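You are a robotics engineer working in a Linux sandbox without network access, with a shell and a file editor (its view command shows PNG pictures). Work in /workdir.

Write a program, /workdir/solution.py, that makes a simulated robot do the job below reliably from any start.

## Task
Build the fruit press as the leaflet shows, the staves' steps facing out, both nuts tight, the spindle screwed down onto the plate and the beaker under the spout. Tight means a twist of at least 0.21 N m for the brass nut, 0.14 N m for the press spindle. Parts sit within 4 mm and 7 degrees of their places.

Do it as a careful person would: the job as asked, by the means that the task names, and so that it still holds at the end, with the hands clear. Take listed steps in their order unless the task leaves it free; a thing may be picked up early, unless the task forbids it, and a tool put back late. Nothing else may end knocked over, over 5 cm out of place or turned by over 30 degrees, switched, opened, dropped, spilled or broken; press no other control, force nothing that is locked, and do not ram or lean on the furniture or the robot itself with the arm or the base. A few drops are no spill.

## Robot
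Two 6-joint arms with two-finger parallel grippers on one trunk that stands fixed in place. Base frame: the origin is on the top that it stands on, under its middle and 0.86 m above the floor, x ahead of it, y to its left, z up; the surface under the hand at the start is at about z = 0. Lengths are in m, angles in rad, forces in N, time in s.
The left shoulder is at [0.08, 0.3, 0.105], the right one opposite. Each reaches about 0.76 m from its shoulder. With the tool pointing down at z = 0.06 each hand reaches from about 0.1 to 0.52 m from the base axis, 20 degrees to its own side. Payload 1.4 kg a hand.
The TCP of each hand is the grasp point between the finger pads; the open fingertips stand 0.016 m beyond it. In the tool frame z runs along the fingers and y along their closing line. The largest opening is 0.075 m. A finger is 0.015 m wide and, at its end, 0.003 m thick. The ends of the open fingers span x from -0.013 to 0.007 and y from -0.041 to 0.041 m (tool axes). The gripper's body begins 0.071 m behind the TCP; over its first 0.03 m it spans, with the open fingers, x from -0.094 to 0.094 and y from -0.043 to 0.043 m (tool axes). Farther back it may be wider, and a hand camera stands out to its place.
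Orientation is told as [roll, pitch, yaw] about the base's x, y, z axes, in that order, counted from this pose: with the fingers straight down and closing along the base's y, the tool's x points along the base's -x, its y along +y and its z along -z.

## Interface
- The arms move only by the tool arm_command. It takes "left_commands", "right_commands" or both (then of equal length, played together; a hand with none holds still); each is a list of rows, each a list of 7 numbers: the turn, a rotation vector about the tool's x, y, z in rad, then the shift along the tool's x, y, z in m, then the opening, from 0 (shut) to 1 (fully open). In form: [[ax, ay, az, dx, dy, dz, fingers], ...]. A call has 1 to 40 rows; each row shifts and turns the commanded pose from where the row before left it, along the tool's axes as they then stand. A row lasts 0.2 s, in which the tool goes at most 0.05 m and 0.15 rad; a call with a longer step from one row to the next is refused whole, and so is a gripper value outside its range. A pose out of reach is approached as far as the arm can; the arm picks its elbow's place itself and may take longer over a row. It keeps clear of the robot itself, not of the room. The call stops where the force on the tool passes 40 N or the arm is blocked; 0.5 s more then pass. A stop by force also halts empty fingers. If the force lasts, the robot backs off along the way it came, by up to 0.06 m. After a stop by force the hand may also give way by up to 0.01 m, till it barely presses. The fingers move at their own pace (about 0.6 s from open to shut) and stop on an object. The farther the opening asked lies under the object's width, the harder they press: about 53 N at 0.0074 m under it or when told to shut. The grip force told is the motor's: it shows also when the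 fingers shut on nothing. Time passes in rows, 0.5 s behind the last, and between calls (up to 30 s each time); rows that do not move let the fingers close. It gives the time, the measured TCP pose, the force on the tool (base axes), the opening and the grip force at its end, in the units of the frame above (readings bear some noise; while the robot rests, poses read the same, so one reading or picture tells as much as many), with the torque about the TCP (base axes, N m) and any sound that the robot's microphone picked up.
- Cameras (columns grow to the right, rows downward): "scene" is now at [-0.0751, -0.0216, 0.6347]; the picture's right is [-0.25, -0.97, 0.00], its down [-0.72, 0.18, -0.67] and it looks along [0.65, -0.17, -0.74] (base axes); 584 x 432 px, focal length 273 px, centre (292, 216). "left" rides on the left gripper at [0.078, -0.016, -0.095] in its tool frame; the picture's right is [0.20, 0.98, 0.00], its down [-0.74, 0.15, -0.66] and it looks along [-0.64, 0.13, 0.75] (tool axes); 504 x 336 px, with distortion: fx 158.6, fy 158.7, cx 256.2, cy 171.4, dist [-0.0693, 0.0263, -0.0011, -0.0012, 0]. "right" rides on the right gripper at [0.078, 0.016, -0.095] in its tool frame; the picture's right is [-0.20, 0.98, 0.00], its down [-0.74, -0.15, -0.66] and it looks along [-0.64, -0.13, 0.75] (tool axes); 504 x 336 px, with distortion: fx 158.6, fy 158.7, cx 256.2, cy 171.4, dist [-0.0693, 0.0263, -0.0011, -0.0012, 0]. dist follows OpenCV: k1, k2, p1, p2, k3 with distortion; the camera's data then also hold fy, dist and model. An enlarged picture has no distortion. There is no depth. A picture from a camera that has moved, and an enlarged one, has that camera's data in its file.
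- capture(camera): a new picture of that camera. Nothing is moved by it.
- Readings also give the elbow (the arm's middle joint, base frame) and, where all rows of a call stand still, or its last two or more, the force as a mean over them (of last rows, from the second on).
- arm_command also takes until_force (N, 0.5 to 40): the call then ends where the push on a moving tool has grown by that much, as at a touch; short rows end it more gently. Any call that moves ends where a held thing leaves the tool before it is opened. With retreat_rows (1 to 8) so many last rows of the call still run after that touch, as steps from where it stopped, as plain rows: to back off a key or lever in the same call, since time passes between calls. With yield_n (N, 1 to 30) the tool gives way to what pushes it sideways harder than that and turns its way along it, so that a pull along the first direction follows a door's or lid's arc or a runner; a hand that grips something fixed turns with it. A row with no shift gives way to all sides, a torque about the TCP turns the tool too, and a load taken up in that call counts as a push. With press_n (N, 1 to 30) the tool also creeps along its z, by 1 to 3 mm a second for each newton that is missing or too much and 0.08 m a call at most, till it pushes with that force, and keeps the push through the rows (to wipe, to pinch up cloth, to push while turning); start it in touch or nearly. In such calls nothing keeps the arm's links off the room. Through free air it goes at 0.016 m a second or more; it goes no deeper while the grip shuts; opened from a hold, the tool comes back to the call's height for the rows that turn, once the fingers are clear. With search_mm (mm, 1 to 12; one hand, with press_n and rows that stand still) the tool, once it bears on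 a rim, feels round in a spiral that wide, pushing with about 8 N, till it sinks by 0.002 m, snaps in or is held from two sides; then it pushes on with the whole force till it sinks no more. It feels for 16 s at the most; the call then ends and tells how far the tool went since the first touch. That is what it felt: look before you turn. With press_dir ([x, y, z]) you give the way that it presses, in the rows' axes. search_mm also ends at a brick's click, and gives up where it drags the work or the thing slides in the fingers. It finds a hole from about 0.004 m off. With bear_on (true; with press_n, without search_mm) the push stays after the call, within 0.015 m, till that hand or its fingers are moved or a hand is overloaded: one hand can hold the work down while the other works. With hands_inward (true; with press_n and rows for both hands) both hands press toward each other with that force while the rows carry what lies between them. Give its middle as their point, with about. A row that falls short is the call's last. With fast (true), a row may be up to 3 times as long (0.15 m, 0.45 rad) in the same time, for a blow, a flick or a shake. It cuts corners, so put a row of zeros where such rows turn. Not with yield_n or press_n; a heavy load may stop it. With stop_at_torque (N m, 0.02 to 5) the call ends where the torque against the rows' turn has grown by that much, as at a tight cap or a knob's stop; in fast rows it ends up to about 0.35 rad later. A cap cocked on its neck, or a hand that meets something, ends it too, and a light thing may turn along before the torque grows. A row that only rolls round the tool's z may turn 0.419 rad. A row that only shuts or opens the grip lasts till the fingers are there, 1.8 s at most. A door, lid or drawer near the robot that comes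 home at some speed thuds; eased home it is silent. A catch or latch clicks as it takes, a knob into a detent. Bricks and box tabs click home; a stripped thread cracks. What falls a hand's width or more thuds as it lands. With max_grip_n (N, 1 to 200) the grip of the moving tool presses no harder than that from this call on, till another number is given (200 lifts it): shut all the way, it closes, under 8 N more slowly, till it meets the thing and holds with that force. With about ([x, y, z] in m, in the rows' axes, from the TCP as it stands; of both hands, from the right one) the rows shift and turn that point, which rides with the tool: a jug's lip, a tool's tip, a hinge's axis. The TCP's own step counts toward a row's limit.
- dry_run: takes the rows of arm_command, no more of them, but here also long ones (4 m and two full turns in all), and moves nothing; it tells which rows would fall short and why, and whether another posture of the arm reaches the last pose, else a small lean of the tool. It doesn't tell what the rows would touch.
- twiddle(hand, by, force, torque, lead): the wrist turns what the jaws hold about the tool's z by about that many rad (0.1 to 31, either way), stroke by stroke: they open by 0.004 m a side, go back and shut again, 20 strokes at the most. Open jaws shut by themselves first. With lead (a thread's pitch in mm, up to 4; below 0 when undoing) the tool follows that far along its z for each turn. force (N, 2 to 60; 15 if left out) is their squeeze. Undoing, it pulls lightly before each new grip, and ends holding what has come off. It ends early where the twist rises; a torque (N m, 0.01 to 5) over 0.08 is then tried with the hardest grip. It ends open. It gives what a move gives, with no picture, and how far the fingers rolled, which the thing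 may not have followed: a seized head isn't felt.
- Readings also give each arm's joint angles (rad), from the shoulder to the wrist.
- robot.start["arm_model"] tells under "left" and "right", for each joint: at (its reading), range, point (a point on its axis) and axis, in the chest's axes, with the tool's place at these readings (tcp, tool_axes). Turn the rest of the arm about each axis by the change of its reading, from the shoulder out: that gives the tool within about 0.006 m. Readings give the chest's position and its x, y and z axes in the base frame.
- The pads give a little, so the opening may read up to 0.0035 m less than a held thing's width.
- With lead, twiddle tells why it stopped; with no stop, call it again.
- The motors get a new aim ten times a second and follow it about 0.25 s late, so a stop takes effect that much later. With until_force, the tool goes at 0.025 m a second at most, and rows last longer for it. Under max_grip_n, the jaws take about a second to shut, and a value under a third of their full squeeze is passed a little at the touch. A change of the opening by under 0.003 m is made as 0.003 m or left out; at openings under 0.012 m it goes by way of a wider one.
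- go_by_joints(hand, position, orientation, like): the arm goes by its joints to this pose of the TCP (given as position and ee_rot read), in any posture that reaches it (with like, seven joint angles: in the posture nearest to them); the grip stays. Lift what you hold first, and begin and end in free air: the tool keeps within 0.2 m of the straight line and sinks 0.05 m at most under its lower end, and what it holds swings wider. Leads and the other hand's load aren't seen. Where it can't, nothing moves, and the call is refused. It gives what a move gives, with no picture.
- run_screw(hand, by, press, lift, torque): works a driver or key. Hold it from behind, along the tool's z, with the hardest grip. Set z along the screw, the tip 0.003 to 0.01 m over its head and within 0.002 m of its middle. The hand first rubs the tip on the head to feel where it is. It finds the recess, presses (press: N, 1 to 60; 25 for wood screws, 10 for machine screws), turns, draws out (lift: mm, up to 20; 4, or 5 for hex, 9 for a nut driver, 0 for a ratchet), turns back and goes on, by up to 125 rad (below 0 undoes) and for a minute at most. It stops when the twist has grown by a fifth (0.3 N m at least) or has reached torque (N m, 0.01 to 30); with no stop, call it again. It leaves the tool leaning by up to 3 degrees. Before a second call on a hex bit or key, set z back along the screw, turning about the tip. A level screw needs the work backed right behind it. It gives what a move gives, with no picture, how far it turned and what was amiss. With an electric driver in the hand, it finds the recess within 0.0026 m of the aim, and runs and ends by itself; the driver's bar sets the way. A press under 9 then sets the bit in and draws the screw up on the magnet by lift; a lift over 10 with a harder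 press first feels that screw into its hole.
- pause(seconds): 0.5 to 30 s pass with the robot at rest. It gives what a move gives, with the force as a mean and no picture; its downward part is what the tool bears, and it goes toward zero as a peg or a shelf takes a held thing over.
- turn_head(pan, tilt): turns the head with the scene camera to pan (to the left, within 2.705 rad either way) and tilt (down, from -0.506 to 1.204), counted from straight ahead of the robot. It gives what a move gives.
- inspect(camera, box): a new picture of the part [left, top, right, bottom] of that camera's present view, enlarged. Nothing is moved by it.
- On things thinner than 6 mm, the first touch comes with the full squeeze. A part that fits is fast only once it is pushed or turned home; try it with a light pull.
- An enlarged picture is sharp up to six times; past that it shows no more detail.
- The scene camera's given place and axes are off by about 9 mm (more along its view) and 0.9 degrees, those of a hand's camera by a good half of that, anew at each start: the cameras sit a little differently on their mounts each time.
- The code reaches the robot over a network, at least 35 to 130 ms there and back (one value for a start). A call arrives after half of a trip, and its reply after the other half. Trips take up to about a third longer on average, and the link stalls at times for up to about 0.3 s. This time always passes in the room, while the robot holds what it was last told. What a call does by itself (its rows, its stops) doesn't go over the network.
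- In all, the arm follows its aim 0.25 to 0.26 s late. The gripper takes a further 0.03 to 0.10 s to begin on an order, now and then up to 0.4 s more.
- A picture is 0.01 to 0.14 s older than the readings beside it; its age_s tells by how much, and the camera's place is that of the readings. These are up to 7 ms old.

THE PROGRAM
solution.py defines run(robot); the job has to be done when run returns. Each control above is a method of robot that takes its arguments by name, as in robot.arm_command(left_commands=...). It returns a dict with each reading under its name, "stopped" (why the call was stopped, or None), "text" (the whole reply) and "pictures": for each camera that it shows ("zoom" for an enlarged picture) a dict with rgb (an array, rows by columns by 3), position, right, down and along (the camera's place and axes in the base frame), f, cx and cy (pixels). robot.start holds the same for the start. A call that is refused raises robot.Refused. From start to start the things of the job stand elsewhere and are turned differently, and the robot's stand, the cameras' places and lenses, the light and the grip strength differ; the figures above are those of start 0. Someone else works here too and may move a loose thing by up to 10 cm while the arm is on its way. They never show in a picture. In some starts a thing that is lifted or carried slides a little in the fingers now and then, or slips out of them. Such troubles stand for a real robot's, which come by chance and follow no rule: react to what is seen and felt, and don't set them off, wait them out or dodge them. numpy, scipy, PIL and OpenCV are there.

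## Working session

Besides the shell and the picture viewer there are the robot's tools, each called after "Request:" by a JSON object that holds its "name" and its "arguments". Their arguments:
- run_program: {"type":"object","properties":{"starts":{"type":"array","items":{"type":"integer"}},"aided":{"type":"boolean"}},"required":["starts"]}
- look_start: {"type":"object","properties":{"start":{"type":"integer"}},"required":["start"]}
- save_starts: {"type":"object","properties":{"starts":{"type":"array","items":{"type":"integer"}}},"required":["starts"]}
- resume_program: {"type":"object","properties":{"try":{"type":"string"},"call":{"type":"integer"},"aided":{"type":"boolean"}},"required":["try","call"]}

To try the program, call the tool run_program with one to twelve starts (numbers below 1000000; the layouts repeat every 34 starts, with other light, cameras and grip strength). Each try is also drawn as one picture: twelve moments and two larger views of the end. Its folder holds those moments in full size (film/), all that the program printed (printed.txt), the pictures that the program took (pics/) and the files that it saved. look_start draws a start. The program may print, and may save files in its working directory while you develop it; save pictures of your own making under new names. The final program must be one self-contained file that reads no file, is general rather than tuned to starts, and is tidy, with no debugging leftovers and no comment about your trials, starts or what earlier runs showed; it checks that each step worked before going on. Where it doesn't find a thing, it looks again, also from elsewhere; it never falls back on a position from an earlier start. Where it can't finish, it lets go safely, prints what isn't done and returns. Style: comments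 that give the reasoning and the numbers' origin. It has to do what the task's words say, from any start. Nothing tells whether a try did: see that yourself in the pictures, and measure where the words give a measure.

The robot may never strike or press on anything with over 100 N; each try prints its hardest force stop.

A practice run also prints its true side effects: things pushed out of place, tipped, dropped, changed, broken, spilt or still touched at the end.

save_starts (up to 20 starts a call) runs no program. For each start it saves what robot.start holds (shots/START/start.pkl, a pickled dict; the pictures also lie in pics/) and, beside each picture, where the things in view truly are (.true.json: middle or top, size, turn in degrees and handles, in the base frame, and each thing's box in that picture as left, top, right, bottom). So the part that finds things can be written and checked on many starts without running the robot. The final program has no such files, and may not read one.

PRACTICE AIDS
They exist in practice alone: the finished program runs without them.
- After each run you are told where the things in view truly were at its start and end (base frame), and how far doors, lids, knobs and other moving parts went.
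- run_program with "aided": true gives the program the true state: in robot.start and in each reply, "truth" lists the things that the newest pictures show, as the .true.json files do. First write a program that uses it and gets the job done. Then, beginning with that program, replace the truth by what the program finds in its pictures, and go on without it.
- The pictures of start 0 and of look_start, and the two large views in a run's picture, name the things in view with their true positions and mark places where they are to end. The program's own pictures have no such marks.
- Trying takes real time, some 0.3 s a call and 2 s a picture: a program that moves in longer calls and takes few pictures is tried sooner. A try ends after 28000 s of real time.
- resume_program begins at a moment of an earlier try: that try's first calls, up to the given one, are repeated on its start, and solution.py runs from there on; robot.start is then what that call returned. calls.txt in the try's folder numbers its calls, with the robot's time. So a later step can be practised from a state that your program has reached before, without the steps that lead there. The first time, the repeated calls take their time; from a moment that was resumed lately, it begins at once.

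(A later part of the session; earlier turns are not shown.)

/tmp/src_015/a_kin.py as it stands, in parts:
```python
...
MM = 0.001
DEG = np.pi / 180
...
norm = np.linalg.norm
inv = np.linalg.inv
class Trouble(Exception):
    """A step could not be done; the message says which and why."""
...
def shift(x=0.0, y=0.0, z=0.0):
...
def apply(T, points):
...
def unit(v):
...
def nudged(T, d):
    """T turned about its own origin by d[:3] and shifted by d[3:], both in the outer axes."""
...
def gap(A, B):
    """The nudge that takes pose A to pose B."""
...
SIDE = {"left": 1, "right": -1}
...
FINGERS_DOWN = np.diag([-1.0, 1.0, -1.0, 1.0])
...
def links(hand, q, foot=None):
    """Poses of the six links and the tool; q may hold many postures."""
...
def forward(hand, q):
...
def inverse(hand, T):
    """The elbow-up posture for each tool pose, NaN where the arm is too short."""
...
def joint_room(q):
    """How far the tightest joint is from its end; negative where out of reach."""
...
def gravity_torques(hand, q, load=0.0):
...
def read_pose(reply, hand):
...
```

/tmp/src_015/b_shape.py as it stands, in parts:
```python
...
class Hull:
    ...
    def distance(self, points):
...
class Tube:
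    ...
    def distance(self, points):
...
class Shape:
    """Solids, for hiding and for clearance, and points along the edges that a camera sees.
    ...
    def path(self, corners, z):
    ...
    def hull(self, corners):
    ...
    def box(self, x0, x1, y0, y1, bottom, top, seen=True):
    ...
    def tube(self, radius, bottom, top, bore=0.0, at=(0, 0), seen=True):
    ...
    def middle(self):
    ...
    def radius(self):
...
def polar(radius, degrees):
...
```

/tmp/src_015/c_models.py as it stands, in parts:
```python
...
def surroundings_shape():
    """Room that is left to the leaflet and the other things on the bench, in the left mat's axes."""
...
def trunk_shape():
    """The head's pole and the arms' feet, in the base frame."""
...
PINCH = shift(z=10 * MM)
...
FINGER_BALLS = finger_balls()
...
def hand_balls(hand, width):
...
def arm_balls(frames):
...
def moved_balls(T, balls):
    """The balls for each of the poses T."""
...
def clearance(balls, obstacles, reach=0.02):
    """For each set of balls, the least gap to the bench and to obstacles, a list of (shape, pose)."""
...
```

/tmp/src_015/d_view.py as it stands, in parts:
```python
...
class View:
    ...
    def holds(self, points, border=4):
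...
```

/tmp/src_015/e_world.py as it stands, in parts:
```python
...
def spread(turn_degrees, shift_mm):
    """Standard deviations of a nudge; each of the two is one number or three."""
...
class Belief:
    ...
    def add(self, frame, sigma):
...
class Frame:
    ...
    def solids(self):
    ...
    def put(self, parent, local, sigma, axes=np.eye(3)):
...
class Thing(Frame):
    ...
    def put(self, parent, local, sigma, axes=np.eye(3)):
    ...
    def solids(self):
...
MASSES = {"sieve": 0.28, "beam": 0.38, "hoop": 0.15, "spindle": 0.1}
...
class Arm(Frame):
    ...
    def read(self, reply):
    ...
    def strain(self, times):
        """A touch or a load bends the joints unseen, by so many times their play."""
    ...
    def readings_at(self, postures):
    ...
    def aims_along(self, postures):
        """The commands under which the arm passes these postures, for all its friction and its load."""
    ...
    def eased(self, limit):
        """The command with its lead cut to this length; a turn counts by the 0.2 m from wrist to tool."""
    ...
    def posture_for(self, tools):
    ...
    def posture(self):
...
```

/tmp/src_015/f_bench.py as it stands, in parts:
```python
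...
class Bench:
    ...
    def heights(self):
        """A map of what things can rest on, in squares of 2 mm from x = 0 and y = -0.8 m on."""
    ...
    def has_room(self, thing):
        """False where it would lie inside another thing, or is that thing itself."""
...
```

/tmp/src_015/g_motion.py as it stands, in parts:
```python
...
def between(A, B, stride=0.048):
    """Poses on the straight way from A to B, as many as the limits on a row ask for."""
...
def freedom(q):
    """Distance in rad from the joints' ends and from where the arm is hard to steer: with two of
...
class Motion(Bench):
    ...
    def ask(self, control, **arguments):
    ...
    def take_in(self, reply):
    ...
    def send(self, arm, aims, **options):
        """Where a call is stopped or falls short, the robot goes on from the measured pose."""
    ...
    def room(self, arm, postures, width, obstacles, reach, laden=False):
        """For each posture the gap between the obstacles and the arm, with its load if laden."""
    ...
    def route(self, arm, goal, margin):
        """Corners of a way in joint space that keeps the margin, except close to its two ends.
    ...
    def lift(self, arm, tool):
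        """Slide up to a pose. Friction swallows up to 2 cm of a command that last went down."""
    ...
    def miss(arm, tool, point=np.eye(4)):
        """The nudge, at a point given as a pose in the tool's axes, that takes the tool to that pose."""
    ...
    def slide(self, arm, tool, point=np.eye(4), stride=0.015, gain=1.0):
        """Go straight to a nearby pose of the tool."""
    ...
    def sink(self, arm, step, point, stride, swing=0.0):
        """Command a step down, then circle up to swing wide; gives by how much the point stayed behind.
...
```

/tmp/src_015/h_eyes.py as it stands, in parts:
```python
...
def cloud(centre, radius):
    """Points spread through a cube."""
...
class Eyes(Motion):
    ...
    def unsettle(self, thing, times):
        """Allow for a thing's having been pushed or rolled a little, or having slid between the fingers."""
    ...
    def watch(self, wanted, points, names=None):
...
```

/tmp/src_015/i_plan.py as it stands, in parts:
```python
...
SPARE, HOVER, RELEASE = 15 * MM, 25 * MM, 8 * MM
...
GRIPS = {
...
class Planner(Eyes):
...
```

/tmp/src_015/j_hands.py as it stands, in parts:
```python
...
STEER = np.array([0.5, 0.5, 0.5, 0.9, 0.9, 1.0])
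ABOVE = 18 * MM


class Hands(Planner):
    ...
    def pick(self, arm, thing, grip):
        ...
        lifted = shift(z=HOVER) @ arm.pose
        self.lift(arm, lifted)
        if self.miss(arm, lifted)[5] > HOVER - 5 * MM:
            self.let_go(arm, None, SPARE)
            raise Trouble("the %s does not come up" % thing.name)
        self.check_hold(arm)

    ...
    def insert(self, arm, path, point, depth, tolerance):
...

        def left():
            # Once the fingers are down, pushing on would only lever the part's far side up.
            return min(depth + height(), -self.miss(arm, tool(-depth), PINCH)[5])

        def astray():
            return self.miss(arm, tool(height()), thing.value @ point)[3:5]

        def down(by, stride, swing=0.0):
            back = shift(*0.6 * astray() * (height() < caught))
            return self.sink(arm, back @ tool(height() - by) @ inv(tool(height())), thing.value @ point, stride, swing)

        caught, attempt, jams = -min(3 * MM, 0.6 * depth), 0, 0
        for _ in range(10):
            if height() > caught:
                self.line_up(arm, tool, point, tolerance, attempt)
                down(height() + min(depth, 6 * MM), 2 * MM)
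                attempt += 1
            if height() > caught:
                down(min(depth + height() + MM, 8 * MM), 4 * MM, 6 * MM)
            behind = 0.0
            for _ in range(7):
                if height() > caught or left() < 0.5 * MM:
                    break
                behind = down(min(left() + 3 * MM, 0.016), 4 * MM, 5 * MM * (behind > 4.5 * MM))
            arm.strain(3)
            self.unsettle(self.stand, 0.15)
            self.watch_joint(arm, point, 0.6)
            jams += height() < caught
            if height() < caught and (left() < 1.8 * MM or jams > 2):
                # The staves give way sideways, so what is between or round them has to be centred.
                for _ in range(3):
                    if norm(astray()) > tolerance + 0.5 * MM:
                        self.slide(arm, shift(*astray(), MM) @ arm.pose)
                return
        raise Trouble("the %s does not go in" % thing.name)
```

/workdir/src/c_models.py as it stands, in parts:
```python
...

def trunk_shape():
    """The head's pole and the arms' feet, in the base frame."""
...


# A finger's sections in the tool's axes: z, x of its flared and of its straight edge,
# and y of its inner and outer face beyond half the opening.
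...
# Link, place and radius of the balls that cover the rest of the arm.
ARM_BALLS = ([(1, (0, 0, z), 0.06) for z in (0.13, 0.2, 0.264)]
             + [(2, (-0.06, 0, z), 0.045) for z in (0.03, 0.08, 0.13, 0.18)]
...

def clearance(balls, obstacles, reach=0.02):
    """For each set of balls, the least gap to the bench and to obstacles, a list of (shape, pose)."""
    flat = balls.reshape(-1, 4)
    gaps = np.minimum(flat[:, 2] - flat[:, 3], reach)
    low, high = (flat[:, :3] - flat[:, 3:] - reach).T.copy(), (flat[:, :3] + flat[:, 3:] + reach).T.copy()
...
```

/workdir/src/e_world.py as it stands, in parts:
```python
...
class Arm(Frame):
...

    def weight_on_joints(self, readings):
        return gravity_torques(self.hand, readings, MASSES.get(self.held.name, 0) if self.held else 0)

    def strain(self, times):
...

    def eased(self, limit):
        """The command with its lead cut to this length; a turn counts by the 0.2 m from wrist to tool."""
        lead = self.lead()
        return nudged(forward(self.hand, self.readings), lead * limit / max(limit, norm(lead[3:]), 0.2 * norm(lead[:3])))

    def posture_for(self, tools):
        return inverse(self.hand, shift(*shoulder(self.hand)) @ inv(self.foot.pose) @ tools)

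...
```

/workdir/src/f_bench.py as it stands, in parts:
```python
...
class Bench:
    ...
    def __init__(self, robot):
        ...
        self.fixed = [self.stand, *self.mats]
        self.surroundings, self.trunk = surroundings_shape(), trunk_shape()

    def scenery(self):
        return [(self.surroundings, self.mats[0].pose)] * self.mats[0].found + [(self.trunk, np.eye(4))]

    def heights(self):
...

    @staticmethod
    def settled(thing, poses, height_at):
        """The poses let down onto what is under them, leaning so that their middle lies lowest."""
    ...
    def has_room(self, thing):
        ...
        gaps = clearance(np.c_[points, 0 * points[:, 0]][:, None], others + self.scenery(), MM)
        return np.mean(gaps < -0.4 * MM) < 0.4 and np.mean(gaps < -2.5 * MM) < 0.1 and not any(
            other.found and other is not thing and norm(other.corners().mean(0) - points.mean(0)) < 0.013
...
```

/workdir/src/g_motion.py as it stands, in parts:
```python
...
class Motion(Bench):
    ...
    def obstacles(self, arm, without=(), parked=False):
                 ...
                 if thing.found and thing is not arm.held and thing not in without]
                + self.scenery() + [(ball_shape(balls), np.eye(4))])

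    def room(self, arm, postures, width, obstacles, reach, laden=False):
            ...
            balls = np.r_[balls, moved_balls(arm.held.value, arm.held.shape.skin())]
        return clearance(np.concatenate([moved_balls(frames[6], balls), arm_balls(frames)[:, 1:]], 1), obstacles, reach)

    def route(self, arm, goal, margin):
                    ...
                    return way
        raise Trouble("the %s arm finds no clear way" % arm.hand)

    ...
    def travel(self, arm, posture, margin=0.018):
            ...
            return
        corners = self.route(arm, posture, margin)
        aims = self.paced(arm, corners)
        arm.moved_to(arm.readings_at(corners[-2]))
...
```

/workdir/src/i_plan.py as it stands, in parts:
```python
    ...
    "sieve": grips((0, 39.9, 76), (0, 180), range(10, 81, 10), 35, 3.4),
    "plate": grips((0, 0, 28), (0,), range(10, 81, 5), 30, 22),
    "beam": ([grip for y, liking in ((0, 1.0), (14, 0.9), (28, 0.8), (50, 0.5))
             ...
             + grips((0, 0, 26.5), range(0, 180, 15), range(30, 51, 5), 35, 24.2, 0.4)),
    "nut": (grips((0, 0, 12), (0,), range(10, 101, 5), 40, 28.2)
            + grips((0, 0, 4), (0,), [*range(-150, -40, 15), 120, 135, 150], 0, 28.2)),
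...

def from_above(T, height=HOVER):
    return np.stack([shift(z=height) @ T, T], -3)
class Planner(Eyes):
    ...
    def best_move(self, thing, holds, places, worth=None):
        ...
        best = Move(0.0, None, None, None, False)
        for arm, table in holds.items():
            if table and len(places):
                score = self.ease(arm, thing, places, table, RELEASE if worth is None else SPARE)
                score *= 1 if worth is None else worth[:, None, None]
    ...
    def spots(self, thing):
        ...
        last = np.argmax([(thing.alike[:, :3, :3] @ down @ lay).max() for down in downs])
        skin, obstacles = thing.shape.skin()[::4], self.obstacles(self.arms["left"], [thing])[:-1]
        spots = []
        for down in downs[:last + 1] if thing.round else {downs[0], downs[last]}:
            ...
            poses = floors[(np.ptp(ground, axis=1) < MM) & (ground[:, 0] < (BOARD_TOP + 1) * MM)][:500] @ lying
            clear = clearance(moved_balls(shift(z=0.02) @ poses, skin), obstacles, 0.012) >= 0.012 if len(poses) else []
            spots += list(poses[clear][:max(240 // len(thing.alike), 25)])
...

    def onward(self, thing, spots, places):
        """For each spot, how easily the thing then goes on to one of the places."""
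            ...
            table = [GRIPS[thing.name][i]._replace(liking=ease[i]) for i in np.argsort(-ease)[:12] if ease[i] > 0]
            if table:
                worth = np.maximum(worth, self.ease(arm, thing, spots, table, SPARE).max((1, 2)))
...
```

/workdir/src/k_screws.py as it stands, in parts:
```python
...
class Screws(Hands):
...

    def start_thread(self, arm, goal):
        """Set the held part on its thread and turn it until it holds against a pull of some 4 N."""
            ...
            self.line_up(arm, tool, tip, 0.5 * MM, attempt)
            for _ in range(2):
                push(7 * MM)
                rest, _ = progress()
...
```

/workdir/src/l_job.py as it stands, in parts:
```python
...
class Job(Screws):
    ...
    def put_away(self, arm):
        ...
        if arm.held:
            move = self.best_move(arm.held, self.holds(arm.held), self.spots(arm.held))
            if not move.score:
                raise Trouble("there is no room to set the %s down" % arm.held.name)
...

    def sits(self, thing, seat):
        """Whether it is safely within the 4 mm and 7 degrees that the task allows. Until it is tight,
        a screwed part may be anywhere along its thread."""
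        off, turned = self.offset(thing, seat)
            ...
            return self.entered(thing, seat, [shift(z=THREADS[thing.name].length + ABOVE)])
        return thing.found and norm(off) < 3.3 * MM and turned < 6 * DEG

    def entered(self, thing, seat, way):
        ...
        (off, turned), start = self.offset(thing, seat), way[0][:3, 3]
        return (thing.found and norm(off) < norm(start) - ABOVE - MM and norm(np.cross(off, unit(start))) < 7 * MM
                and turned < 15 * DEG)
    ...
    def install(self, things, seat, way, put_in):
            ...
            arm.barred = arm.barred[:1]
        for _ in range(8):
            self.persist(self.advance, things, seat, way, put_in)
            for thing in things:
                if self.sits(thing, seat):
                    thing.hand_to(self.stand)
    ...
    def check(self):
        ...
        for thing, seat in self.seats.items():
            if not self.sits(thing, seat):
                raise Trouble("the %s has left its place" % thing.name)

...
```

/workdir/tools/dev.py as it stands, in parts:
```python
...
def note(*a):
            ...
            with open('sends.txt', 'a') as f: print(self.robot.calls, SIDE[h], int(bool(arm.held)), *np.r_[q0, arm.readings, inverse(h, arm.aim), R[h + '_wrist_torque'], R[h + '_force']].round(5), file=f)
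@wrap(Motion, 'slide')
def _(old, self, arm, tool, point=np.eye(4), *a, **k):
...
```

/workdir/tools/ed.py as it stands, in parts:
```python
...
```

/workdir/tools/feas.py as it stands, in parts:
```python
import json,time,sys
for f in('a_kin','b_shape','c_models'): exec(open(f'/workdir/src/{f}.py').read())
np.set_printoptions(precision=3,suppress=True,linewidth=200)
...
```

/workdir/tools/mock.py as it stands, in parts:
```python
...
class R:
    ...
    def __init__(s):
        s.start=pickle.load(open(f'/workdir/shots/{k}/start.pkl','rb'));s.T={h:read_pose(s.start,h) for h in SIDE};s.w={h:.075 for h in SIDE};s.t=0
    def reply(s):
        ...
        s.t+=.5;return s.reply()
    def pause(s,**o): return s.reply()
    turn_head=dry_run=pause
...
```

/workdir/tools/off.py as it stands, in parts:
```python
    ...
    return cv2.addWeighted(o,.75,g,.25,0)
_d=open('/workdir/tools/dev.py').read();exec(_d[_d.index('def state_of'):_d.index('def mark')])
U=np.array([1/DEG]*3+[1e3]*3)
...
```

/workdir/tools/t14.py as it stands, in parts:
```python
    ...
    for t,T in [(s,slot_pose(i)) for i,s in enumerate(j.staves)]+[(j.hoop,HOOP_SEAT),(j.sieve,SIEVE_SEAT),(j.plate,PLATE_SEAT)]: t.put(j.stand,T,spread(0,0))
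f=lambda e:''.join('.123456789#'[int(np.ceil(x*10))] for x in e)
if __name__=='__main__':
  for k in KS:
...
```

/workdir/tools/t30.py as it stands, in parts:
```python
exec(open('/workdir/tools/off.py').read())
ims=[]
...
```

```bash
cd /workdir; cat > /tmp/e1.py <<'E'
exec(open('tools/ed.py').read())
# --- body zone, occluders
cut('c_models','def trunk_shape():','# A finger\'s sections','''def trunk_shape(berth=0):
    """The head's pole and the arms' feet, in the base frame; the feet are larger by the berth."""
    s = Shape()
    s.tube(45, 0, 130, seen=False)
    s.hull([(x + dx, y, z) for x, z in ((0, 0), (-80, 640)) for dx in (-25, 25) for y in (-25, 25)])
    s.box(-130, -30, -90, 90, 580, 690, seen=False)
    for k in (1, -1):
        s.box(33 - berth, 87 + berth, k * (198 - berth), k * (402 + berth), 0, 32 + berth, seen=False)
        s.tube(50 + berth, 0, 122 + berth, at=(60, k * 300), seen=False)
    return s


''')
sub('c_models','for z in (0.13, 0.2, 0.264)]','for z in (0, 0.065, 0.13, 0.2, 0.264)]')
sub('g_motion','arm_balls(frames)[:, 1:]','arm_balls(frames)[:, 3:]')
sub('f_bench','''        self.surroundings, self.trunk = surroundings_shape(), trunk_shape()

    def scenery(self):
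        return [(self.surroundings, self.mats[0].pose)] * self.mats[0].found + [(self.trunk, np.eye(4))]
''','''        # The robot lets no hand come within 27 mm of an arm's foot, as dry_run tells.
        self.surroundings, self.trunk, self.off_limits = surroundings_shape(), trunk_shape(), trunk_shape(27)

    def scenery(self, trunk=None):
        return [(self.surroundings, self.mats[0].pose)] * self.mats[0].found + [(trunk or self.trunk, np.eye(4))]
''')
sub('g_motion','+ self.scenery() + [(ball','+ self.scenery(self.off_limits) + [(ball')
# --- lead limit with load
cut('e_world','    def eased(self, limit):','    def posture_for','''    def eased(self, limit):
        """The command with its lead cut to this length, and 6 cm more for each kg that it has to bear.
        A turn counts by the 0.2 m from wrist to tool."""
        lead, limit = self.lead(), limit + 0.06 * self.load()
        return nudged(forward(self.hand, self.readings), lead * limit / max(limit, norm(lead[3:]), 0.2 * norm(lead[:3])))

''')
sub('e_world','''    def weight_on_joints(self, readings):
        return gravity_torques(self.hand, readings, MASSES.get(self.held.name, 0) if self.held else 0)
''','''    def load(self):
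        return MASSES.get(self.held.name, 0) if self.held else 0

    def weight_on_joints(self, readings):
        return gravity_torques(self.hand, readings, self.load())
''')
# --- anchor, guided
sub('g_motion','''    @staticmethod
    def paced(arm, corners):''','''    def anchor(self, arm):
        """Rows are relative, and the robot drops small shortfalls without a word: set the command outright."""
        aim = arm.aims_along(arm.posture[None])[0]
        angles = Rotation.from_matrix((aim @ FINGERS_DOWN)[:3, :3]).as_euler("xyz")
        with contextlib.suppress(Trouble):
            self.take_in(self.ask("go_by_joints", hand=arm.hand, position=aim[:3, 3].tolist(), orientation=angles.tolist(),
                                  like=np.insert(arm.readings, 2, 0).tolist()))
            arm.aim = read_pose(self.reply, arm.hand) if self.reply["stopped"] else aim

    @staticmethod
    def guided(arm, tools):
        """Aims that take the tool through these poses, as far as the joints allow."""
        postures = arm.posture_for(np.array(tools))
        postures = postures[np.minimum.accumulate(joint_room(arm.readings_at(postures))) > 0.02]
        return arm.aims_along(postures) if len(postures) else []

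    @staticmethod
    def paced(arm, corners):''')
sub('g_motion','''        corners = self.route(arm, posture, margin)
''','''        if joint_room(inverse(arm.hand, arm.aims_along(arm.posture[None])[0])) > 0.02:
            self.anchor(arm)
        corners = self.route(arm, posture, margin)
''')
cut('k_screws','    @staticmethod\n    def arc(','    def start_thread','''    def arc(self, arm, tool, start, end, pace=0.135):
        """Aims that take the tool from one angle of a stroke toward another, easing in and out."""
        share = np.cumsum([0.3, 0.65] + [1] * int(abs(end - start) / pace) + [0.6, 0.2])
        return self.guided(arm, [tool(start + (end - start) * s) for s in share / share[-1]])

''')
sub('j_hands','''        self.lift(arm, lifted)
        if self.miss''','''        self.send(arm, self.guided(arm, [arm.pose, *between(arm.pose, lifted, 0.012)]))
        for _ in range(2):
            if self.miss(arm, lifted)[5] > 12 * MM:
                self.lift(arm, lifted)
        if self.miss''')
# --- insert
cut('j_hands','        def left():','@@END@@','') if 0 else None
s=open('src/j_hands.py').read(); i=s.index('        def left():')
s=s[:i]+'''        def left():
            return depth + height()

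        def astray():
            return self.miss(arm, tool(height()), thing.value @ point)

        def down(by, stride, swing=0.0):
            # A push bends the wrist, which would cock the part if it were not righted as it goes.
            here = thing.pose @ point
            righting = nudged(here, 0.6 * astray() * (height() < caught)) @ inv(here)
            return self.sink(arm, tool(height() - by) @ inv(tool(height())) @ righting, thing.value @ point, stride, swing)

        caught, attempt, jams = -min(3 * MM, 0.6 * depth), 0, 0
        for _ in range(11):
            if height() > caught:
                self.line_up(arm, tool, point, tolerance, attempt)
                down(height() + min(depth, 6 * MM), 2 * MM)
                attempt += 1
            if height() > caught:
                down(min(left() + MM, 8 * MM), 4 * MM, 6 * MM)
            stuck = [False]
            while len(stuck) < 8 and sum(stuck) < 3 and height() < caught and left() > 0.5 * MM:
                stuck.append(down(min(left() + 3 * MM, 0.016), 4 * MM, 5 * MM * stuck[-1]) > 4.5 * MM)
            arm.strain(3)
            self.unsettle(self.stand, 0.15)
            self.watch_joint(arm, point, 0.6)
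            if height() < caught and norm(astray()[3:]) > ASTRAY:
                raise Trouble("the %s has gone down beside its opening" % thing.name)
            jams += height() < caught
            if height() < caught and (left() < 1.8 * MM or jams > 4):
                # The staves give way sideways, so what is between or round them has to be centred.
                for _ in range(3):
                    if norm(astray()[3:]) > tolerance + 0.5 * MM:
                        self.slide(arm, shift(*astray()[3:5], MM) @ arm.pose)
                return
        raise Trouble("the %s does not go in" % thing.name)


'''
open('src/j_hands.py','w').write(s)
sub('j_hands','ABOVE = 18 * MM\n','''# A part is brought to so high over its opening. If it is so far to the side, it cannot be in it.
ABOVE, ASTRAY = 18 * MM, 7 * MM
''')
sub('l_job','unit(start))) < 7 * MM','unit(start))) < ASTRAY')
# --- set_down
sub('j_hands','''                break
        self.let_go(arm, None, SPARE)
        self.watch([thing]''','''                break
        if seen and abs((thing.pose - place[-1])[2] @ np.r_[thing.shape.middle(), 1]) > 6 * MM:
            raise Trouble("the %s does not come to rest where it should" % thing.name)
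        self.let_go(arm, None, SPARE)
        self.watch([thing]''')
sub('i_plan','''        skin, obstacles = thing.shape.skin()[::4], self.obstacles(self.arms["left"], [thing])[:-1]
''','''        # What it may stand on is lowered out of the way; loose parts have to be kept off however flat they are.
        obstacles = ([(shape, shift(z=-0.02) @ T) for shape, T in self.obstacles(self.arms["left"], [thing])[:-1]]
                     + [(part.shape, part.pose) for part in self.parts if part.found and part is not thing])
        skin = thing.shape.skin()[::4]
''')
sub('i_plan','clearance(moved_balls(shift(z=0.02) @ poses, skin), obstacles, 0.012) >= 0.012','clearance(moved_balls(poses, skin), obstacles, 0.014, -1) >= 0.014')
sub('c_models','''def clearance(balls, obstacles, reach=0.02):''','''def clearance(balls, obstacles, reach, bench=0.0):''')
sub('c_models','np.minimum(flat[:, 2] - flat[:, 3], reach)','np.minimum(flat[:, 2] - flat[:, 3] - bench, reach)')
# --- low grips
sub('i_plan','''def from_above(T''','''def high(thing, table):
    """The grips by which a part can be put in. The low ones only serve to turn it over."""
    return [grip for grip in table if (grip.tool @ PINCH)[2, 3] > {"stave": 60, "nut": 6.5}.get(thing.name, -9) * MM]


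def from_above(T''')
sub('i_plan','''        for arm, table in holds.items():
            if table and''','''        for arm, table in holds.items():
            table = high(thing, table) if worth is None else table
            if table and''')
cut('i_plan','    def onward(','            if table:','''    def onward(self, thing, spots, places, usable):
        """For each spot, how easily one of the usable grips then takes the thing on to one of the places."""
        worth = np.zeros(len(spots))
        for arm in self.arms.values() if len(spots) and len(places) else ():
            ease = self.ease(arm, thing, places, usable, RELEASE).max((0, 1))
            table = [usable[i]._replace(liking=ease[i]) for i in np.argsort(-ease)[:12] if ease[i] > 0]
''')
sub('i_plan','''        for _ in range(2):
            worth = self.onward(thing, spots, places)''','''        for usable in (high(thing, GRIPS[thing.name]), GRIPS[thing.name]):
            worth = self.onward(thing, spots, places, usable)''')
sub('i_plan','grips((0, 0, 28), (0,), range(10, 81, 5), 30, 22)','grips((0, 0, 28), (0,), [-40, -25, -10, 0, *range(10, 81, 5)], 30, 22)')
sub('i_plan','grips((0, 0, 12), (0,), range(10, 101, 5), 40, 28.2)','grips((0, 0, 12), (0,), [*range(-90, 1, 15), *range(10, 101, 5)], 40, 28.2)')
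# --- sits
sub('l_job','def sits(self, thing, seat):','def sits(self, thing, seat, safely=True):')
sub('l_job','''is safely within the 4 mm and 7 degrees that the task allows. Until it is tight,
        a screwed part may''','''is within the 4 mm and 7 degrees that the task allows, or safely so. Until it is
        tight, a screwed part may''')
sub('l_job','norm(off) < 3.3 * MM and turned < 6 * DEG','norm(off) < (4 - 0.7 * safely) * MM and turned < (7 - safely) * DEG')
sub('l_job','''        for _ in range(8):
            self.persist(self.advance, things, seat, way, put_in)
            for thing in things:
                if self.sits(thing, seat):''','''        for moves in range(8):
            self.persist(self.advance, things, seat, way, put_in)
            for thing in things:
                if self.sits(thing, seat, moves < 5):''')
sub('l_job','if not self.sits(thing, seat):\n                raise Trouble("the %s has left','if not self.sits(thing, seat, False):\n                raise Trouble("the %s has left')
# --- has_room
sub('f_bench','''        return np.mean(gaps < -0.4 * MM) < 0.4 and np.mean(gaps < -2.5 * MM) < 0.1 and not any(''','''        swallowed = thing.shape.distance(apply(inv(thing.pose) @ self.stand.pose, self.stand.shape.edges[:, :3]), 0, MM)
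        if np.mean(gaps < -0.4 * MM) > 0.4 or np.mean(gaps < -2.5 * MM) > 0.1 or np.sum(swallowed < -4 * MM) > 3:
            return False
        return not any(''')
sub('tools/mock.py','    def pause(s,**o)','''    def go_by_joints(s,hand,position,orientation,like):
        assert len(like)==7;s.T[hand]=read_pose({hand+'_position':position,hand+'_ee_rot':orientation},hand);return s.reply()
    def pause(s,**o)''')
sub('tools/dev.py',"@wrap(Motion, 'slide')","""@wrap(Motion, 'anchor')
def _(old, self, arm):
    T, A, t = arm.pose, arm.aim, self.reply['time']; old(self, arm)
    note('  anchor', arm.hand[0], 'refused' * (A is arm.aim), gap(T, arm.pose) * U, self.reply['stopped'] or '')
@wrap(Motion, 'slide')""")
E
python /tmp/e1.py; grep -n "clearance(" src/[a-z]_*.py | cut -c1-150; grep -n -A14 "def distance" src/b_shape.py | tail -22
```

```text
src/c_models.py:260:def clearance(balls, obstacles, reach, bench=0.0):
src/f_bench.py:118:        grid = grid[clearance(np.c_[grid + 0.02 * UP, 0 * grid[:, 0]][:, None], self.scenery(), MM) > -0.03]
src/f_bench.py:165:        gaps = clearance(np.c_[points, 0 * points[:, 0]][:, None], others + self.scenery(), MM)
src/g_motion.py:112:        return clearance(np.concatenate([moved_balls(frames[6], balls), arm_balls(frames)[:, 3:]], 1), obstacles, reach)
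src/i_plan.py:113:            clear = clearance(moved_balls(poses, skin), obstacles, 0.014, -1) >= 0.014 if len(poses) else []
64-        nearest = np.clip(ahead, 0, norm(rays, axis=1, keepdims=True))
65-        return (centres ** 2).sum(1) - 2 * ahead * nearest + nearest ** 2 < self.radii ** 2
66-
67-
68-class Shape:
69-    """Solids, for hiding and for clearance, and points along the edges that a camera sees.
--
172:    def distance(self, points, radii, reach):
173-        """Gap between each ball and the solids, as far as it is under reach."""
174-        out = np.full(len(points), reach)
175-        low, high = points - radii[:, None] - reach, points + radii[:, None] + reach
176-        for s in self.solids:
177-            near = np.flatnonzero(low[:, 2] < s.high[2])
178-            near = near[((high[near] > s.low) & (low[near] < s.high)).all(1)]
179-            if len(near):
180-                out[near] = np.minimum(out[near], s.distance(points[near]) - radii[near])
181-        return out
182-
183-
184-def polar(radius, degrees):
185-    return radius * np.cos(degrees * DEG), radius * np.sin(degrees * DEG)
186-
```

```bash
cd /workdir; cat > /tmp/e2.py <<'E'
exec(open('tools/ed.py').read())
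sub('f_bench','''        swallowed = thing.shape.distance(apply(inv(thing.pose) @ self.stand.pose, self.stand.shape.edges[:, :3]), 0, MM)
''','''        stand = apply(inv(thing.pose) @ self.stand.pose, self.stand.shape.edges[:, :3])
        swallowed = thing.shape.distance(stand, 0 * stand[:, 0], MM)
''')
sub('l_job','''            move = self.best_move(arm.held, self.holds(arm.held), self.spots(arm.held))
''','''            spots = self.spots(arm.held)
            move = self.best_move(arm.held, self.holds(arm.held), spots, np.ones(len(spots)))
''')
E
python /tmp/e2.py; cat > tools/t40.py <<'E'
from t14 import *
ks=sorted(int(k) for k in os.listdir('/workdir/shots')) if 'os' in globals() else KS
if __name__=='__main__':
  for k in ks:
    o={}
    for t in truth(k):
        n=t['name'].split()[1]
        if n in 'sieve plate nut spindle beaker'.split(): o.setdefault(n[:3],set()).add(tuple(int(c*1e3) for c in t['centre'][:2]))
    print(k,*[f'{n}{sorted(v)}'.replace(' ','').replace('[','').replace(']','') for n,v in sorted(o.items())])
E
cd tools; python t40.py
```

```text
0 bea(222,45) pla(175,-343) sie(315,-324)
1 bea(246,306) pla(190,-58) sie(338,-80)
2 bea(255,50) pla(224,-351) sie(322,-322)
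3 bea(177,114) pla(168,-241) sie(339,-252)
4 bea(192,177) pla(308,-220) sie(407,-176)
5 bea(172,31) pla(244,-309) sie(375,-302)
6 bea(261,295) pla(206,-78) sie(339,-96)
7 bea(113,73) pla(172,-348) sie(311,-304)
8 bea(140,116) pla(219,-217) sie(359,-238)
10 bea(188,171) pla(252,-192) sie(400,-215)
11 bea(218,415) pla(124,-5) sie(278,-75)
12 bea(173,292) pla(132,19) sie(326,-55)
13 bea(147,118) pla(266,-261) sie(405,-233)
14 bea(150,117) pla(184,-261) sie(332,-247)
15 bea(112,126) pla(185,-195) sie(331,-167)
```

```bash
cd /workdir/tools; cat > t41.py <<'E'
from t14 import *
import time
o=set()
for d in sorted(glob.glob('/workdir/runs/01[45]_*')):
    j=job(d);f=sorted(glob.glob(d+'/state_*.pkl'),key=lambda f:int(f.split('_')[-1][:-4]))
    if not f: continue
    try: set_state(j,pickle.load(open(f[0],'rb')))
    except Exception as e: continue
    print(d.split('start')[1],*['%s%d,%d'%(t.name[0],*t.corners().mean(0)[:2]*1e3) for t in (*j.nuts,j.spindle)],end=' | ')
print()
j=setup(3);build(j);j.beaker.found=False;z=spread(0,0);j.beam.put(j.stand,BEAM_SEAT,z)
ys=np.arange(0.02,-.5,-.02)
for x in (.19,.17,.15,.13,.11,.09):
    row=[]
    for t in (j.nuts[0],j.plate,j.beaker):
        e=[]
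        for y in ys:
            t.found=False;t.parent=None;h=j.heights()(cloud((x,y,0),t.shape.radius()*.6)).max()
            t.put(None,shift(x,y,h),z)
            e.append(max([g.liking for tb in j.holds(t).values() for g in tb],default=0) if j.has_room(t) else -1)
        t.found=False
        row.append(''.join('X' if v<0 else f([v]) if 0 else '.123456789#'[int(np.ceil(v*10))] for v in e))
    print(x,*row,flush=True)
E
OMP_NUM_THREADS=1 timeout 400 python t41.py
```

```text
0 n257,-499 n192,-446 s373,-497 | 1 n166,-161 n118,-147 s289,-153 | 11 n112,-99 n102,-156 s273,-199 | 12 n124,-177 n177,-137 s204,-216 | 14 n283,-327 n284,-377 s426,-252 | 15 n279,-340 n479,-233 s342,-335 | 2 n124,-429 n180,-452 s243,-506 | 3 n220,-376 n133,-387 s323,-362 | 7 n115,-441 n170,-472 s220,-488 | 8 n198,-317 n174,-419 s329,-396 | 11 n114,-100 n102,-156 s274,-198 | 12 n123,-178 n176,-138 s206,-216 | 15 n278,-340 n477,-234 s341,-335 | 16 n311,-353 n215,-397 s438,-352 | 17 n135,-186 n206,-146 s353,-237 | 18 n227,-374 n151,-430 s350,-362 | 19 n212,-350 n244,-285 s372,-358 | 2 n179,-455 n124,-431 s243,-506 | 3 n220,-375 n134,-387 s324,-331 | 35 n121,-156 n170,-171 s291,-164 | 
0.19 88888888#####9987899#####. 999###########98999######X 999##########9777799#####X
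0.17 9999########865535569###9X 9999########976556679###XX 9999#######97766566779###X
0.15 99999####88752........895. 999999#####96633333479##9X 999999##8997663...356676#X
0.13 999999#987753........26325 9999999#98874..XXX..469669 9999999988865.......66666#
0.11 99899998862....XXX......56 9899999977..XXXXXXXXX...69 88899998774....XXX....4669
0.09 8789999885..XXXXXXXXX...68 8888899975.XXXXXXXXXXX..8# 8888899877....XXXXX....668
```

```bash
cd /workdir; sed -n '/^class Shape/,/def line/p;/def corners/,/def skin/p' src/b_shape.py; cat > /tmp/a6.py <<'E'
exec(open('/workdir/tools/off.py').read())
D=sum([pickle.load(open(f'/workdir/runs/016_start{k}/dry.pkl','rb')) for k in range(3)],[])
def kind(t):
    if 'every row' in t: return 0
    return 1 if 'body' in t and 'no clear' in t else -1
D=[d for d in D if kind(d[4]['text'])>=0 and d[3]<.05]; Y=np.array([kind(d[4]['text']) for d in D])
B=np.array([np.r_[moved_balls(A,hand_balls(h,.04)),arm_balls(links(h,p))[3:]] for h,A,p,g,r in D])
def rep(n,g): print(n,'ok<0:',(g[Y==0]<0).sum(),'ok<-5:',(g[Y==0]<-.005).sum(),'bad>0:',(g[Y==1]>0).sum(),'bad>4:',np.sort(g[Y==1][g[Y==1]>.004]*1e3).round())
rep('sharp27',clearance(B,[(trunk_shape(27),np.eye(4))],.05,-1))
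T=trunk_shape();P=Shape();P.solids=T.solids[:3];F=Shape();F.solids=T.solids[3:]
gp=clearance(B,[(P,np.eye(4))],.05,-1)
for b,k in ((20,.5),(22,.5),(24,.5),(22,.3),(24,.3),(26,.3)):
    C=B*[1,1,1,k]+[0,0,0,b*MM]
    rep((b,k),np.minimum(gp,clearance(C,[(F,np.eye(4))],.05,-1)))
g=np.minimum(gp,clearance(B*[1,1,1,.5]+[0,0,0,.022],[(F,np.eye(4))],.05,-1))
for i in np.flatnonzero((Y==1)&(g>.004)): print(D[i][0],(D[i][1][:3,3]*1e3).round(),D[i][2].round(2).tolist(),round(g[i]*1e3),round(gp[i]*1e3))
E
python /tmp/a6.py
```

```text
class Shape:
    """Solids, for hiding and for clearance, and points along the edges that a camera sees.

    It is built in mm and kept in m. An edge point has a place, the piece of edge that it stands
    for, and a radius: that of a round side, whose outline depends on where it is seen from.
    The first so many edge points may be faint, showing only against the background; the others
    may have a ripple of some length, like a thread.
    """

    def __init__(self, spacing=2.5):
        self.spacing = spacing
        self.solids = []
        self.edges = np.zeros((0, 7))
        self.faint, self.ripple = 0, 0.0
        self.around = self.balls = None

    def line(self, a, b, radius=0.0):
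    def corners(self):
        """Corners of the box around it."""
        if self.around is None:
            low, high = np.min([s.low for s in self.solids], 0), np.max([s.high for s in self.solids], 0)
            self.around = np.array(list(itertools.product(*zip(low, high))))
        return self.around

    def middle(self):
        return self.corners().mean(0)

    def radius(self):
        return norm(self.corners()[0] - self.middle())

    def skin(self):
sharp27 ok<0: 241 ok<-5: 117 bad>0: 15 bad>4: [ 5.  5.  5.  8.  8. 10. 11. 12.]
(20, 0.5) ok<0: 67 ok<-5: 4 bad>0: 94 bad>4: [ 4.  4.  4.  4.  4.  5.  5.  5.  5.  5.  5.  5.  5.  5.  6.  6.  6.  6.  6.  6.  6.  7.  7.  7.  7.  7.  7.  7.  7.  8.  8.  9.  9.  9.  9.  9. 10. 11. 11. 11. 12. 12. 14. 15. 15. 16. 16. 20. 20.
 20. 21. 21. 23. 24. 24. 27. 30.]
(22, 0.5) ok<0: 79 ok<-5: 8 bad>0: 74 bad>4: [ 4.  4.  4.  5.  5.  5.  5.  5.  5.  5.  5.  6.  7.  7.  7.  7.  7.  8.  8.  9.  9.  9. 10. 12. 12. 13. 13. 14. 14. 18. 18. 18. 19. 19. 21. 22. 22. 25. 28.]
(24, 0.5) ok<0: 92 ok<-5: 22 bad>0: 58 bad>4: [ 4.  5.  5.  5.  5.  5.  6.  7.  7.  7.  8.  8. 10. 11. 11. 12. 12. 12. 16. 16. 16. 17. 17. 19. 20. 20. 23. 26.]
(22, 0.3) ok<0: 72 ok<-5: 6 bad>0: 89 bad>4: [ 4.  4.  4.  4.  4.  4.  5.  5.  5.  5.  5.  5.  5.  5.  5.  6.  6.  6.  6.  6.  7.  7.  7.  7.  8.  8.  8.  8.  8.  9. 10. 10. 10. 11. 12. 12. 13. 13. 14. 15. 16. 16. 17. 18. 18. 19. 22. 23. 24.
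 24. 25. 25. 26. 26. 31.]
(24, 0.3) ok<0: 82 ok<-5: 15 bad>0: 71 bad>4: [ 4.  4.  4.  5.  5.  5.  5.  6.  6.  6.  6.  7.  8.  8.  8.  8.  9. 10. 11. 11. 12. 12. 13. 14. 15. 16. 16. 16. 17. 20. 21. 22. 22. 23. 23. 24. 24. 29.]
(26, 0.3) ok<0: 99 ok<-5: 21 bad>0: 56 bad>4: [ 4.  5.  6.  6.  6.  7.  8.  8.  9.  9. 10. 11. 12. 12. 13. 14. 14. 15. 15. 18. 19. 20. 20. 21. 21. 22. 22. 27.]
right [ 137. -426.   86.] [-0.14, -0.19, 2.44, 1.22, 2.34, 0.07] 12 50
right [ 117. -209.   90.] [1.39, -0.45, 2.34, 1.31, 1.74, -0.25] 13 50
right [ 135. -172.  157.] [1.79, -0.81, 2.31, 1.25, 2.28, 0.24] 22 50
right [ 209. -267.   90.] [-0.22, -0.56, 2.4, 1.09, 1.15, -0.08] 13 50
right [ 229. -262.   72.] [1.03, 0.17, 2.35, 1.2, 2.44, 0.02] 21 50
right [ 191. -266.   61.] [0.78, -0.38, 2.45, 1.29, 1.72, -1.57] 9 50
right [ 144. -419.   76.] [-1.08, -0.94, 2.58, 1.11, 1.72, 1.44] 5 45
left [198. 314.  78.] [-0.48, -0.42, 2.37, 1.15, 1.22, -0.14] 18 50
left [180. -17.  36.] [1.53, -0.06, 2.66, -0.33, 2.05, -0.93] 8 8
left [ 81. 420. 170.] [-0.65, -1.12, 2.31, 1.28, 2.15, 0.21] 18 50
left [184. 191.  46.] [1.12, -0.52, 2.55, 1.1, 1.71, -1.94] 4 50
left [166. 311.  52.] [0.07, -0.26, 2.39, 1.34, 1.93, 1.39] 5 50
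left [172. 342.  51.] [-0.3, -0.44, 2.45, 1.25, 1.36, -1.4] 9 50
left [189. 282.  51.] [-0.47, -0.17, 2.43, 1.13, 1.08, -0.13] 8 50
right [ 136. -431.  127.] [-0.67, -0.93, 2.42, 1.06, 1.85, -0.24] 7 50
right [ 174. -251.   98.] [-0.14, -0.57, 2.38, 1.25, 1.11, -0.21] 28 50
right [ 190. -300.   90.] [0.03, -0.57, 2.35, 1.19, 1.52, -0.27] 22 50
left [163. 382.  49.] [-0.52, -0.62, 2.54, 1.08, 1.47, -1.0] 5 50
left [ 91. 392.  96.] [-1.38, -0.61, 2.35, 1.32, 1.47, -0.08] 18 50
left [143. 226. 115.] [0.92, -0.86, 2.37, 1.26, 1.62, -0.29] 14 50
left [227. 259.  71.] [-0.6, 0.28, 2.33, 1.28, 0.58, -0.47] 14 50
left [146. 259.  92.] [1.36, -0.19, 2.4, 1.47, 2.2, 0.66] 5 50
left [140. 367.  47.] [-0.83, -0.08, 2.34, 1.23, 1.58, 0.37] 5 50
left [61. 71. 32.] [1.22, 0.35, 1.99, 1.17, 1.23, 0.58] 12 12
left [169. 255.  70.] [-0.22, -0.37, 2.43, 1.21, 1.11, -0.16] 19 50
left [244. -61.  81.] [1.51, 0.86, 1.34, 1.31, 2.75, -0.4] 7 23
right [ 206. -394.  101.] [-1.23, -0.99, 2.64, 1.06, 1.16, 1.61] 7 25
right [  96. -455.  117.] [-2.05, -0.89, 2.51, 1.23, 1.18, 1.49] 5 50
right [ 195. -370.  131.] [0.75, -0.36, 2.57, 1.4, 2.69, 0.34] 7 50
right [ 110. -163.  122.] [0.64, -0.7, 2.36, 1.19, 0.99, -0.3] 19 50
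right [ 141. -427.   98.] [-1.86, -0.69, 2.53, 1.25, 1.09, 1.22] 5 50
left [171. 310. 144.] [0.67, -0.68, 2.26, 1.46, 2.12, 0.26] 25 50
left [137. 435. 107.] [-1.78, -0.23, 2.3, 1.35, 0.73, -0.74] 7 50
left [195. 234.  42.] [0.22, -0.48, 2.51, 1.18, 1.61, 1.97] 6 50
left [218. -53.  36.] [1.56, 0.74, 1.61, 0.94, 2.84, 0.45] 10 16
left [ 93. 134.  86.] [1.16, -0.49, 2.35, 1.03, 1.32, -0.13] 9 50
left [ 74. 201. 113.] [1.5, -1.06, 2.43, 1.26, 1.54, -0.28] 4 50
left [139. 322. 106.] [-0.37, -0.69, 2.34, 1.39, 1.5, -0.09] 4 50
left [171. 266.  27.] [-0.06, 0.01, 2.38, 1.12, 1.32, -0.04] 5 50
```

```bash
cd /workdir; cat > /tmp/a7.py <<'E'
exec(open('/workdir/tools/off.py').read())
from scipy.optimize import minimize
D=sum([pickle.load(open(f'/workdir/runs/016_start{k}/dry.pkl','rb')) for k in range(3)],[])
def kind(t):
    if 'every row' in t: return 0
    return 1 if 'body' in t and 'no clear' in t else -1
D=[d for d in D if kind(d[4]['text'])>=0 and d[3]<.05]; Y=np.array([kind(d[4]['text']) for d in D])
B=np.array([np.r_[moved_balls(A,hand_balls(h,.04)),arm_balls(links(h,p))[9:]]*[1,SIDE[h],1,1] for h,A,p,g,r in D])
m=(np.hypot(B[...,0]-.06,B[...,1]-.3)-B[...,3]).min(1)<.16; B,Y=np.float32(B[m]),Y[m]
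nf=2*len(FINGER_BALLS); grp=np.array([0]*nf+[1]*36+[2]*4+[3]*5+[4]*2+[5]*4); tz=np.r_[FINGER_BALLS[:,2],FINGER_BALLS[:,2],np.zeros(51)]
def rnd(*d): d=np.array(d); return np.sqrt((d.clip(0)**2).sum(0))+d.max(0).clip(None,0)
def gaps(x,B):
    x=x*MM; R=B[0,:,3]+np.r_[0,x[7:12]][grp]+x[12]*(-tz/.07); r=np.hypot(B[...,0]-.06,B[...,1]-.3)
    return np.array([(rnd(abs(B[...,0]-.06)-x[0],abs(B[...,1]-.3)-x[1],B[...,2]-x[2])-R).min(1),(rnd(r-x[3],B[...,2]-x[4])-R).min(1),(rnd(r-x[5],B[...,2]-x[6])-R).min(1)])-.02
x0=np.array([30,104,38,50,100,40,150,0,-10,-10,-10,-10,4.])
cost=lambda x: np.minimum(np.logaddexp(0,(2*Y-1)*gaps(x,B).min(0)/.002),10).sum()+.002*((x-x0)**2).sum()
x=minimize(cost,x0,method='Powell',options=dict(maxfev=900,xtol=.3,ftol=1e-3)).x; G=gaps(x,B)/MM; g=G.min(0); print(x.round(),len(Y))
for k in range(3): w=G.argmin(0)==k; print(k,'ok',np.sort(g[(Y==0)&w])[:8].round(),'bad',np.sort(g[(Y==1)&w])[-10:].round())
for ang in range(-75,76,15):
    p=np.r_[np.add((.08,-.3),polar(.1,ang)),.012]; H,Tl=np.meshgrid(np.arange(0,360,10),np.arange(-90,91,5),indexing='ij')
    T=shift(*p)@np.array([g.tool for g in grips((0,0,12),range(0,360,10),range(-90,91,5),0,28)]); q=inverse('right',T); q2=inverse('right',shift(z=.025)@T)
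    ok=(freedom(q)>.06)&(freedom(q2)>.06); T,q,H,Tl=T[ok],q[ok],H.ravel()[ok],Tl.ravel()[ok]
    b=np.concatenate([moved_balls(T,hand_balls('right',.043)),arm_balls(links('right',q))[:,9:]],1)*[1,-1,1,1]
    g=gaps(x,b).min(0)-((b[...,2]-b[...,3]).min(1)<.012); g2=clearance(b,[(trunk_shape(27),np.eye(4))],.05,-1)-((b[...,2]-b[...,3]).min(1)<.012); i=g.argmax()
    print(ang,(p*1e3).round(),'fit %.0f'%(g[i]*1e3),H[i],Tl[i],'n',(g>.002).sum(),'sharp %.0f'%(g2.max()*1e3),'fit there %.0f'%(g[g2.argmax()]*1e3))
E
OMP_NUM_THREADS=1 timeout 400 python /tmp/a7.py
```

```text
[ 28. 104.  41.  50. 124.  28. 153.  -4. -17. -17. -12. -22.   4.] 1117
0 ok [-7. -6. -2. -2. -2. -1. -1.  1.] bad [ 1.  1.  5.  5.  6.  6.  6. 37. 64. 92.]
1 ok [-9. -8. -8. -8. -7. -6. -5. -5.] bad [ 3.  3.  4.  5.  6.  6.  7. 11. 16. 22.]
2 ok [-1. -1.  0.  0.  1.  2.  3.  3.] bad [-4. -4. -4. -3. -2. -1. -0.  2.  9. 19.]
-75 [ 106. -397.   12.] fit -4 350 -10 n 0 sharp -12 fit there -5
-60 [ 130. -387.   12.] fit 15 0 -25 n 29 sharp 4 fit there 11
-45 [ 151. -371.   12.] fit 29 350 -35 n 75 sharp 15 fit there 22
-30 [ 167. -350.   12.] fit 41 340 -35 n 96 sharp 25 fit there 33
-15 [ 177. -326.   12.] fit 44 350 -35 n 103 sharp 26 fit there 34
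0 [ 180. -300.   12.] fit 45 0 -35 n 107 sharp 26 fit there 37
15 [ 177. -274.   12.] fit 44 10 -35 n 102 sharp 26 fit there 36
30 [ 167. -250.   12.] fit 41 20 -35 n 96 sharp 25 fit there 33
45 [ 151. -229.   12.] fit 30 10 -25 n 76 sharp 21 fit there 29
60 [ 130. -213.   12.] fit 16 0 -20 n 39 sharp 9 fit there 16
75 [ 106. -203.   12.] fit -4 10 -10 n 0 sharp -12 fit there -4
```

```bash
cd /workdir/tools; cat > /tmp/a8.py <<'E'
import sys; sys.path.insert(0,'/workdir/tools')
from t14 import *
j=setup(3);build(j);j.beaker.found=False;z=spread(0,0);j.beam.put(j.stand,BEAM_SEAT,z);a=j.arms['right'];t=j.nuts[0]
t.put(None,shift(.151,-.371,.012),z)
for tl in (-45,-35,-30,-20,-15,0):
  g=grips((0,0,12),(345,),(tl,),0,28)[0];q=a.posture_for(from_above(t.pose)@g.tool)
  print(tl,q[1].round(2).tolist(),freedom(a.readings_at(q)).round(2).tolist(),[(i,int(j.room(a,q,.043,[o],.03).min()*1e3)) for i,o in enumerate(j.obstacles(a,[t],True)) if j.room(a,q,.043,[o],.03).min()<.03])
print(len(j.obstacles(a,[t],True)),[round(g.liking,2) for g in j.holds(t)[a]])
E
python /tmp/a8.py
```

```text
-45 [-0.43, 0.46, 2.12, 1.35, 1.7, -0.12] [0.08, 0.17] [(0, -2), (1, -2), (2, -25), (3, -2), (4, -2), (5, -2), (6, -2), (7, -2), (8, -2), (9, -2), (10, -2), (11, -2), (12, -2), (13, -2), (14, -2), (15, -2), (16, -2), (17, -2), (18, -2), (19, -2)]
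-35 [-0.44, 0.29, 2.2, 1.27, 1.68, -0.15] [0.16, 0.26] [(0, 15), (1, 15), (2, 5), (3, 15), (4, 15), (5, 15), (6, 15), (7, 15), (8, 15), (9, 15), (10, 15), (11, 15), (12, 15), (13, 15), (14, 15), (15, 15), (16, 15), (17, 15), (18, 10), (19, 15)]
-30 [-0.45, 0.2, 2.25, 1.23, 1.67, -0.16] [0.19, 0.3] [(0, 15), (1, 15), (2, 7), (3, 15), (4, 15), (5, 15), (6, 15), (7, 15), (8, 15), (9, 15), (10, 15), (11, 15), (12, 15), (13, 15), (14, 15), (15, 15), (16, 15), (17, 15), (18, 0), (19, 15)]
-20 [-0.47, 0.01, 2.34, 1.15, 1.65, -0.2] [0.26, 0.38] [(0, 16), (1, 16), (2, 8), (3, 16), (4, 16), (5, 16), (6, 16), (7, 16), (8, 16), (9, 16), (10, 16), (11, 16), (12, 16), (13, 16), (14, 16), (15, 16), (16, 16), (17, 16), (18, -11), (19, 16)]
-15 [-0.49, -0.09, 2.38, 1.12, 1.64, -0.22] [0.3, 0.41] [(0, 16), (1, 16), (2, 9), (3, 16), (4, 16), (5, 16), (6, 16), (7, 16), (8, 16), (9, 16), (10, 16), (11, 16), (12, 16), (13, 16), (14, 16), (15, 16), (16, 16), (17, 16), (18, -15), (19, 16)]
0 [-0.55, -0.39, 2.51, 1.03, 1.58, -0.29] [0.39, 0.5] [(0, 18), (1, 18), (2, 10), (3, 18), (4, 18), (5, 18), (6, 18), (7, 18), (8, 18), (9, 18), (10, 18), (11, 18), (12, 18), (13, 18), (14, 18), (15, 18), (16, 18), (17, 18), (18, -33), (19, 18)]
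20 [np.float64(0.11)]
```

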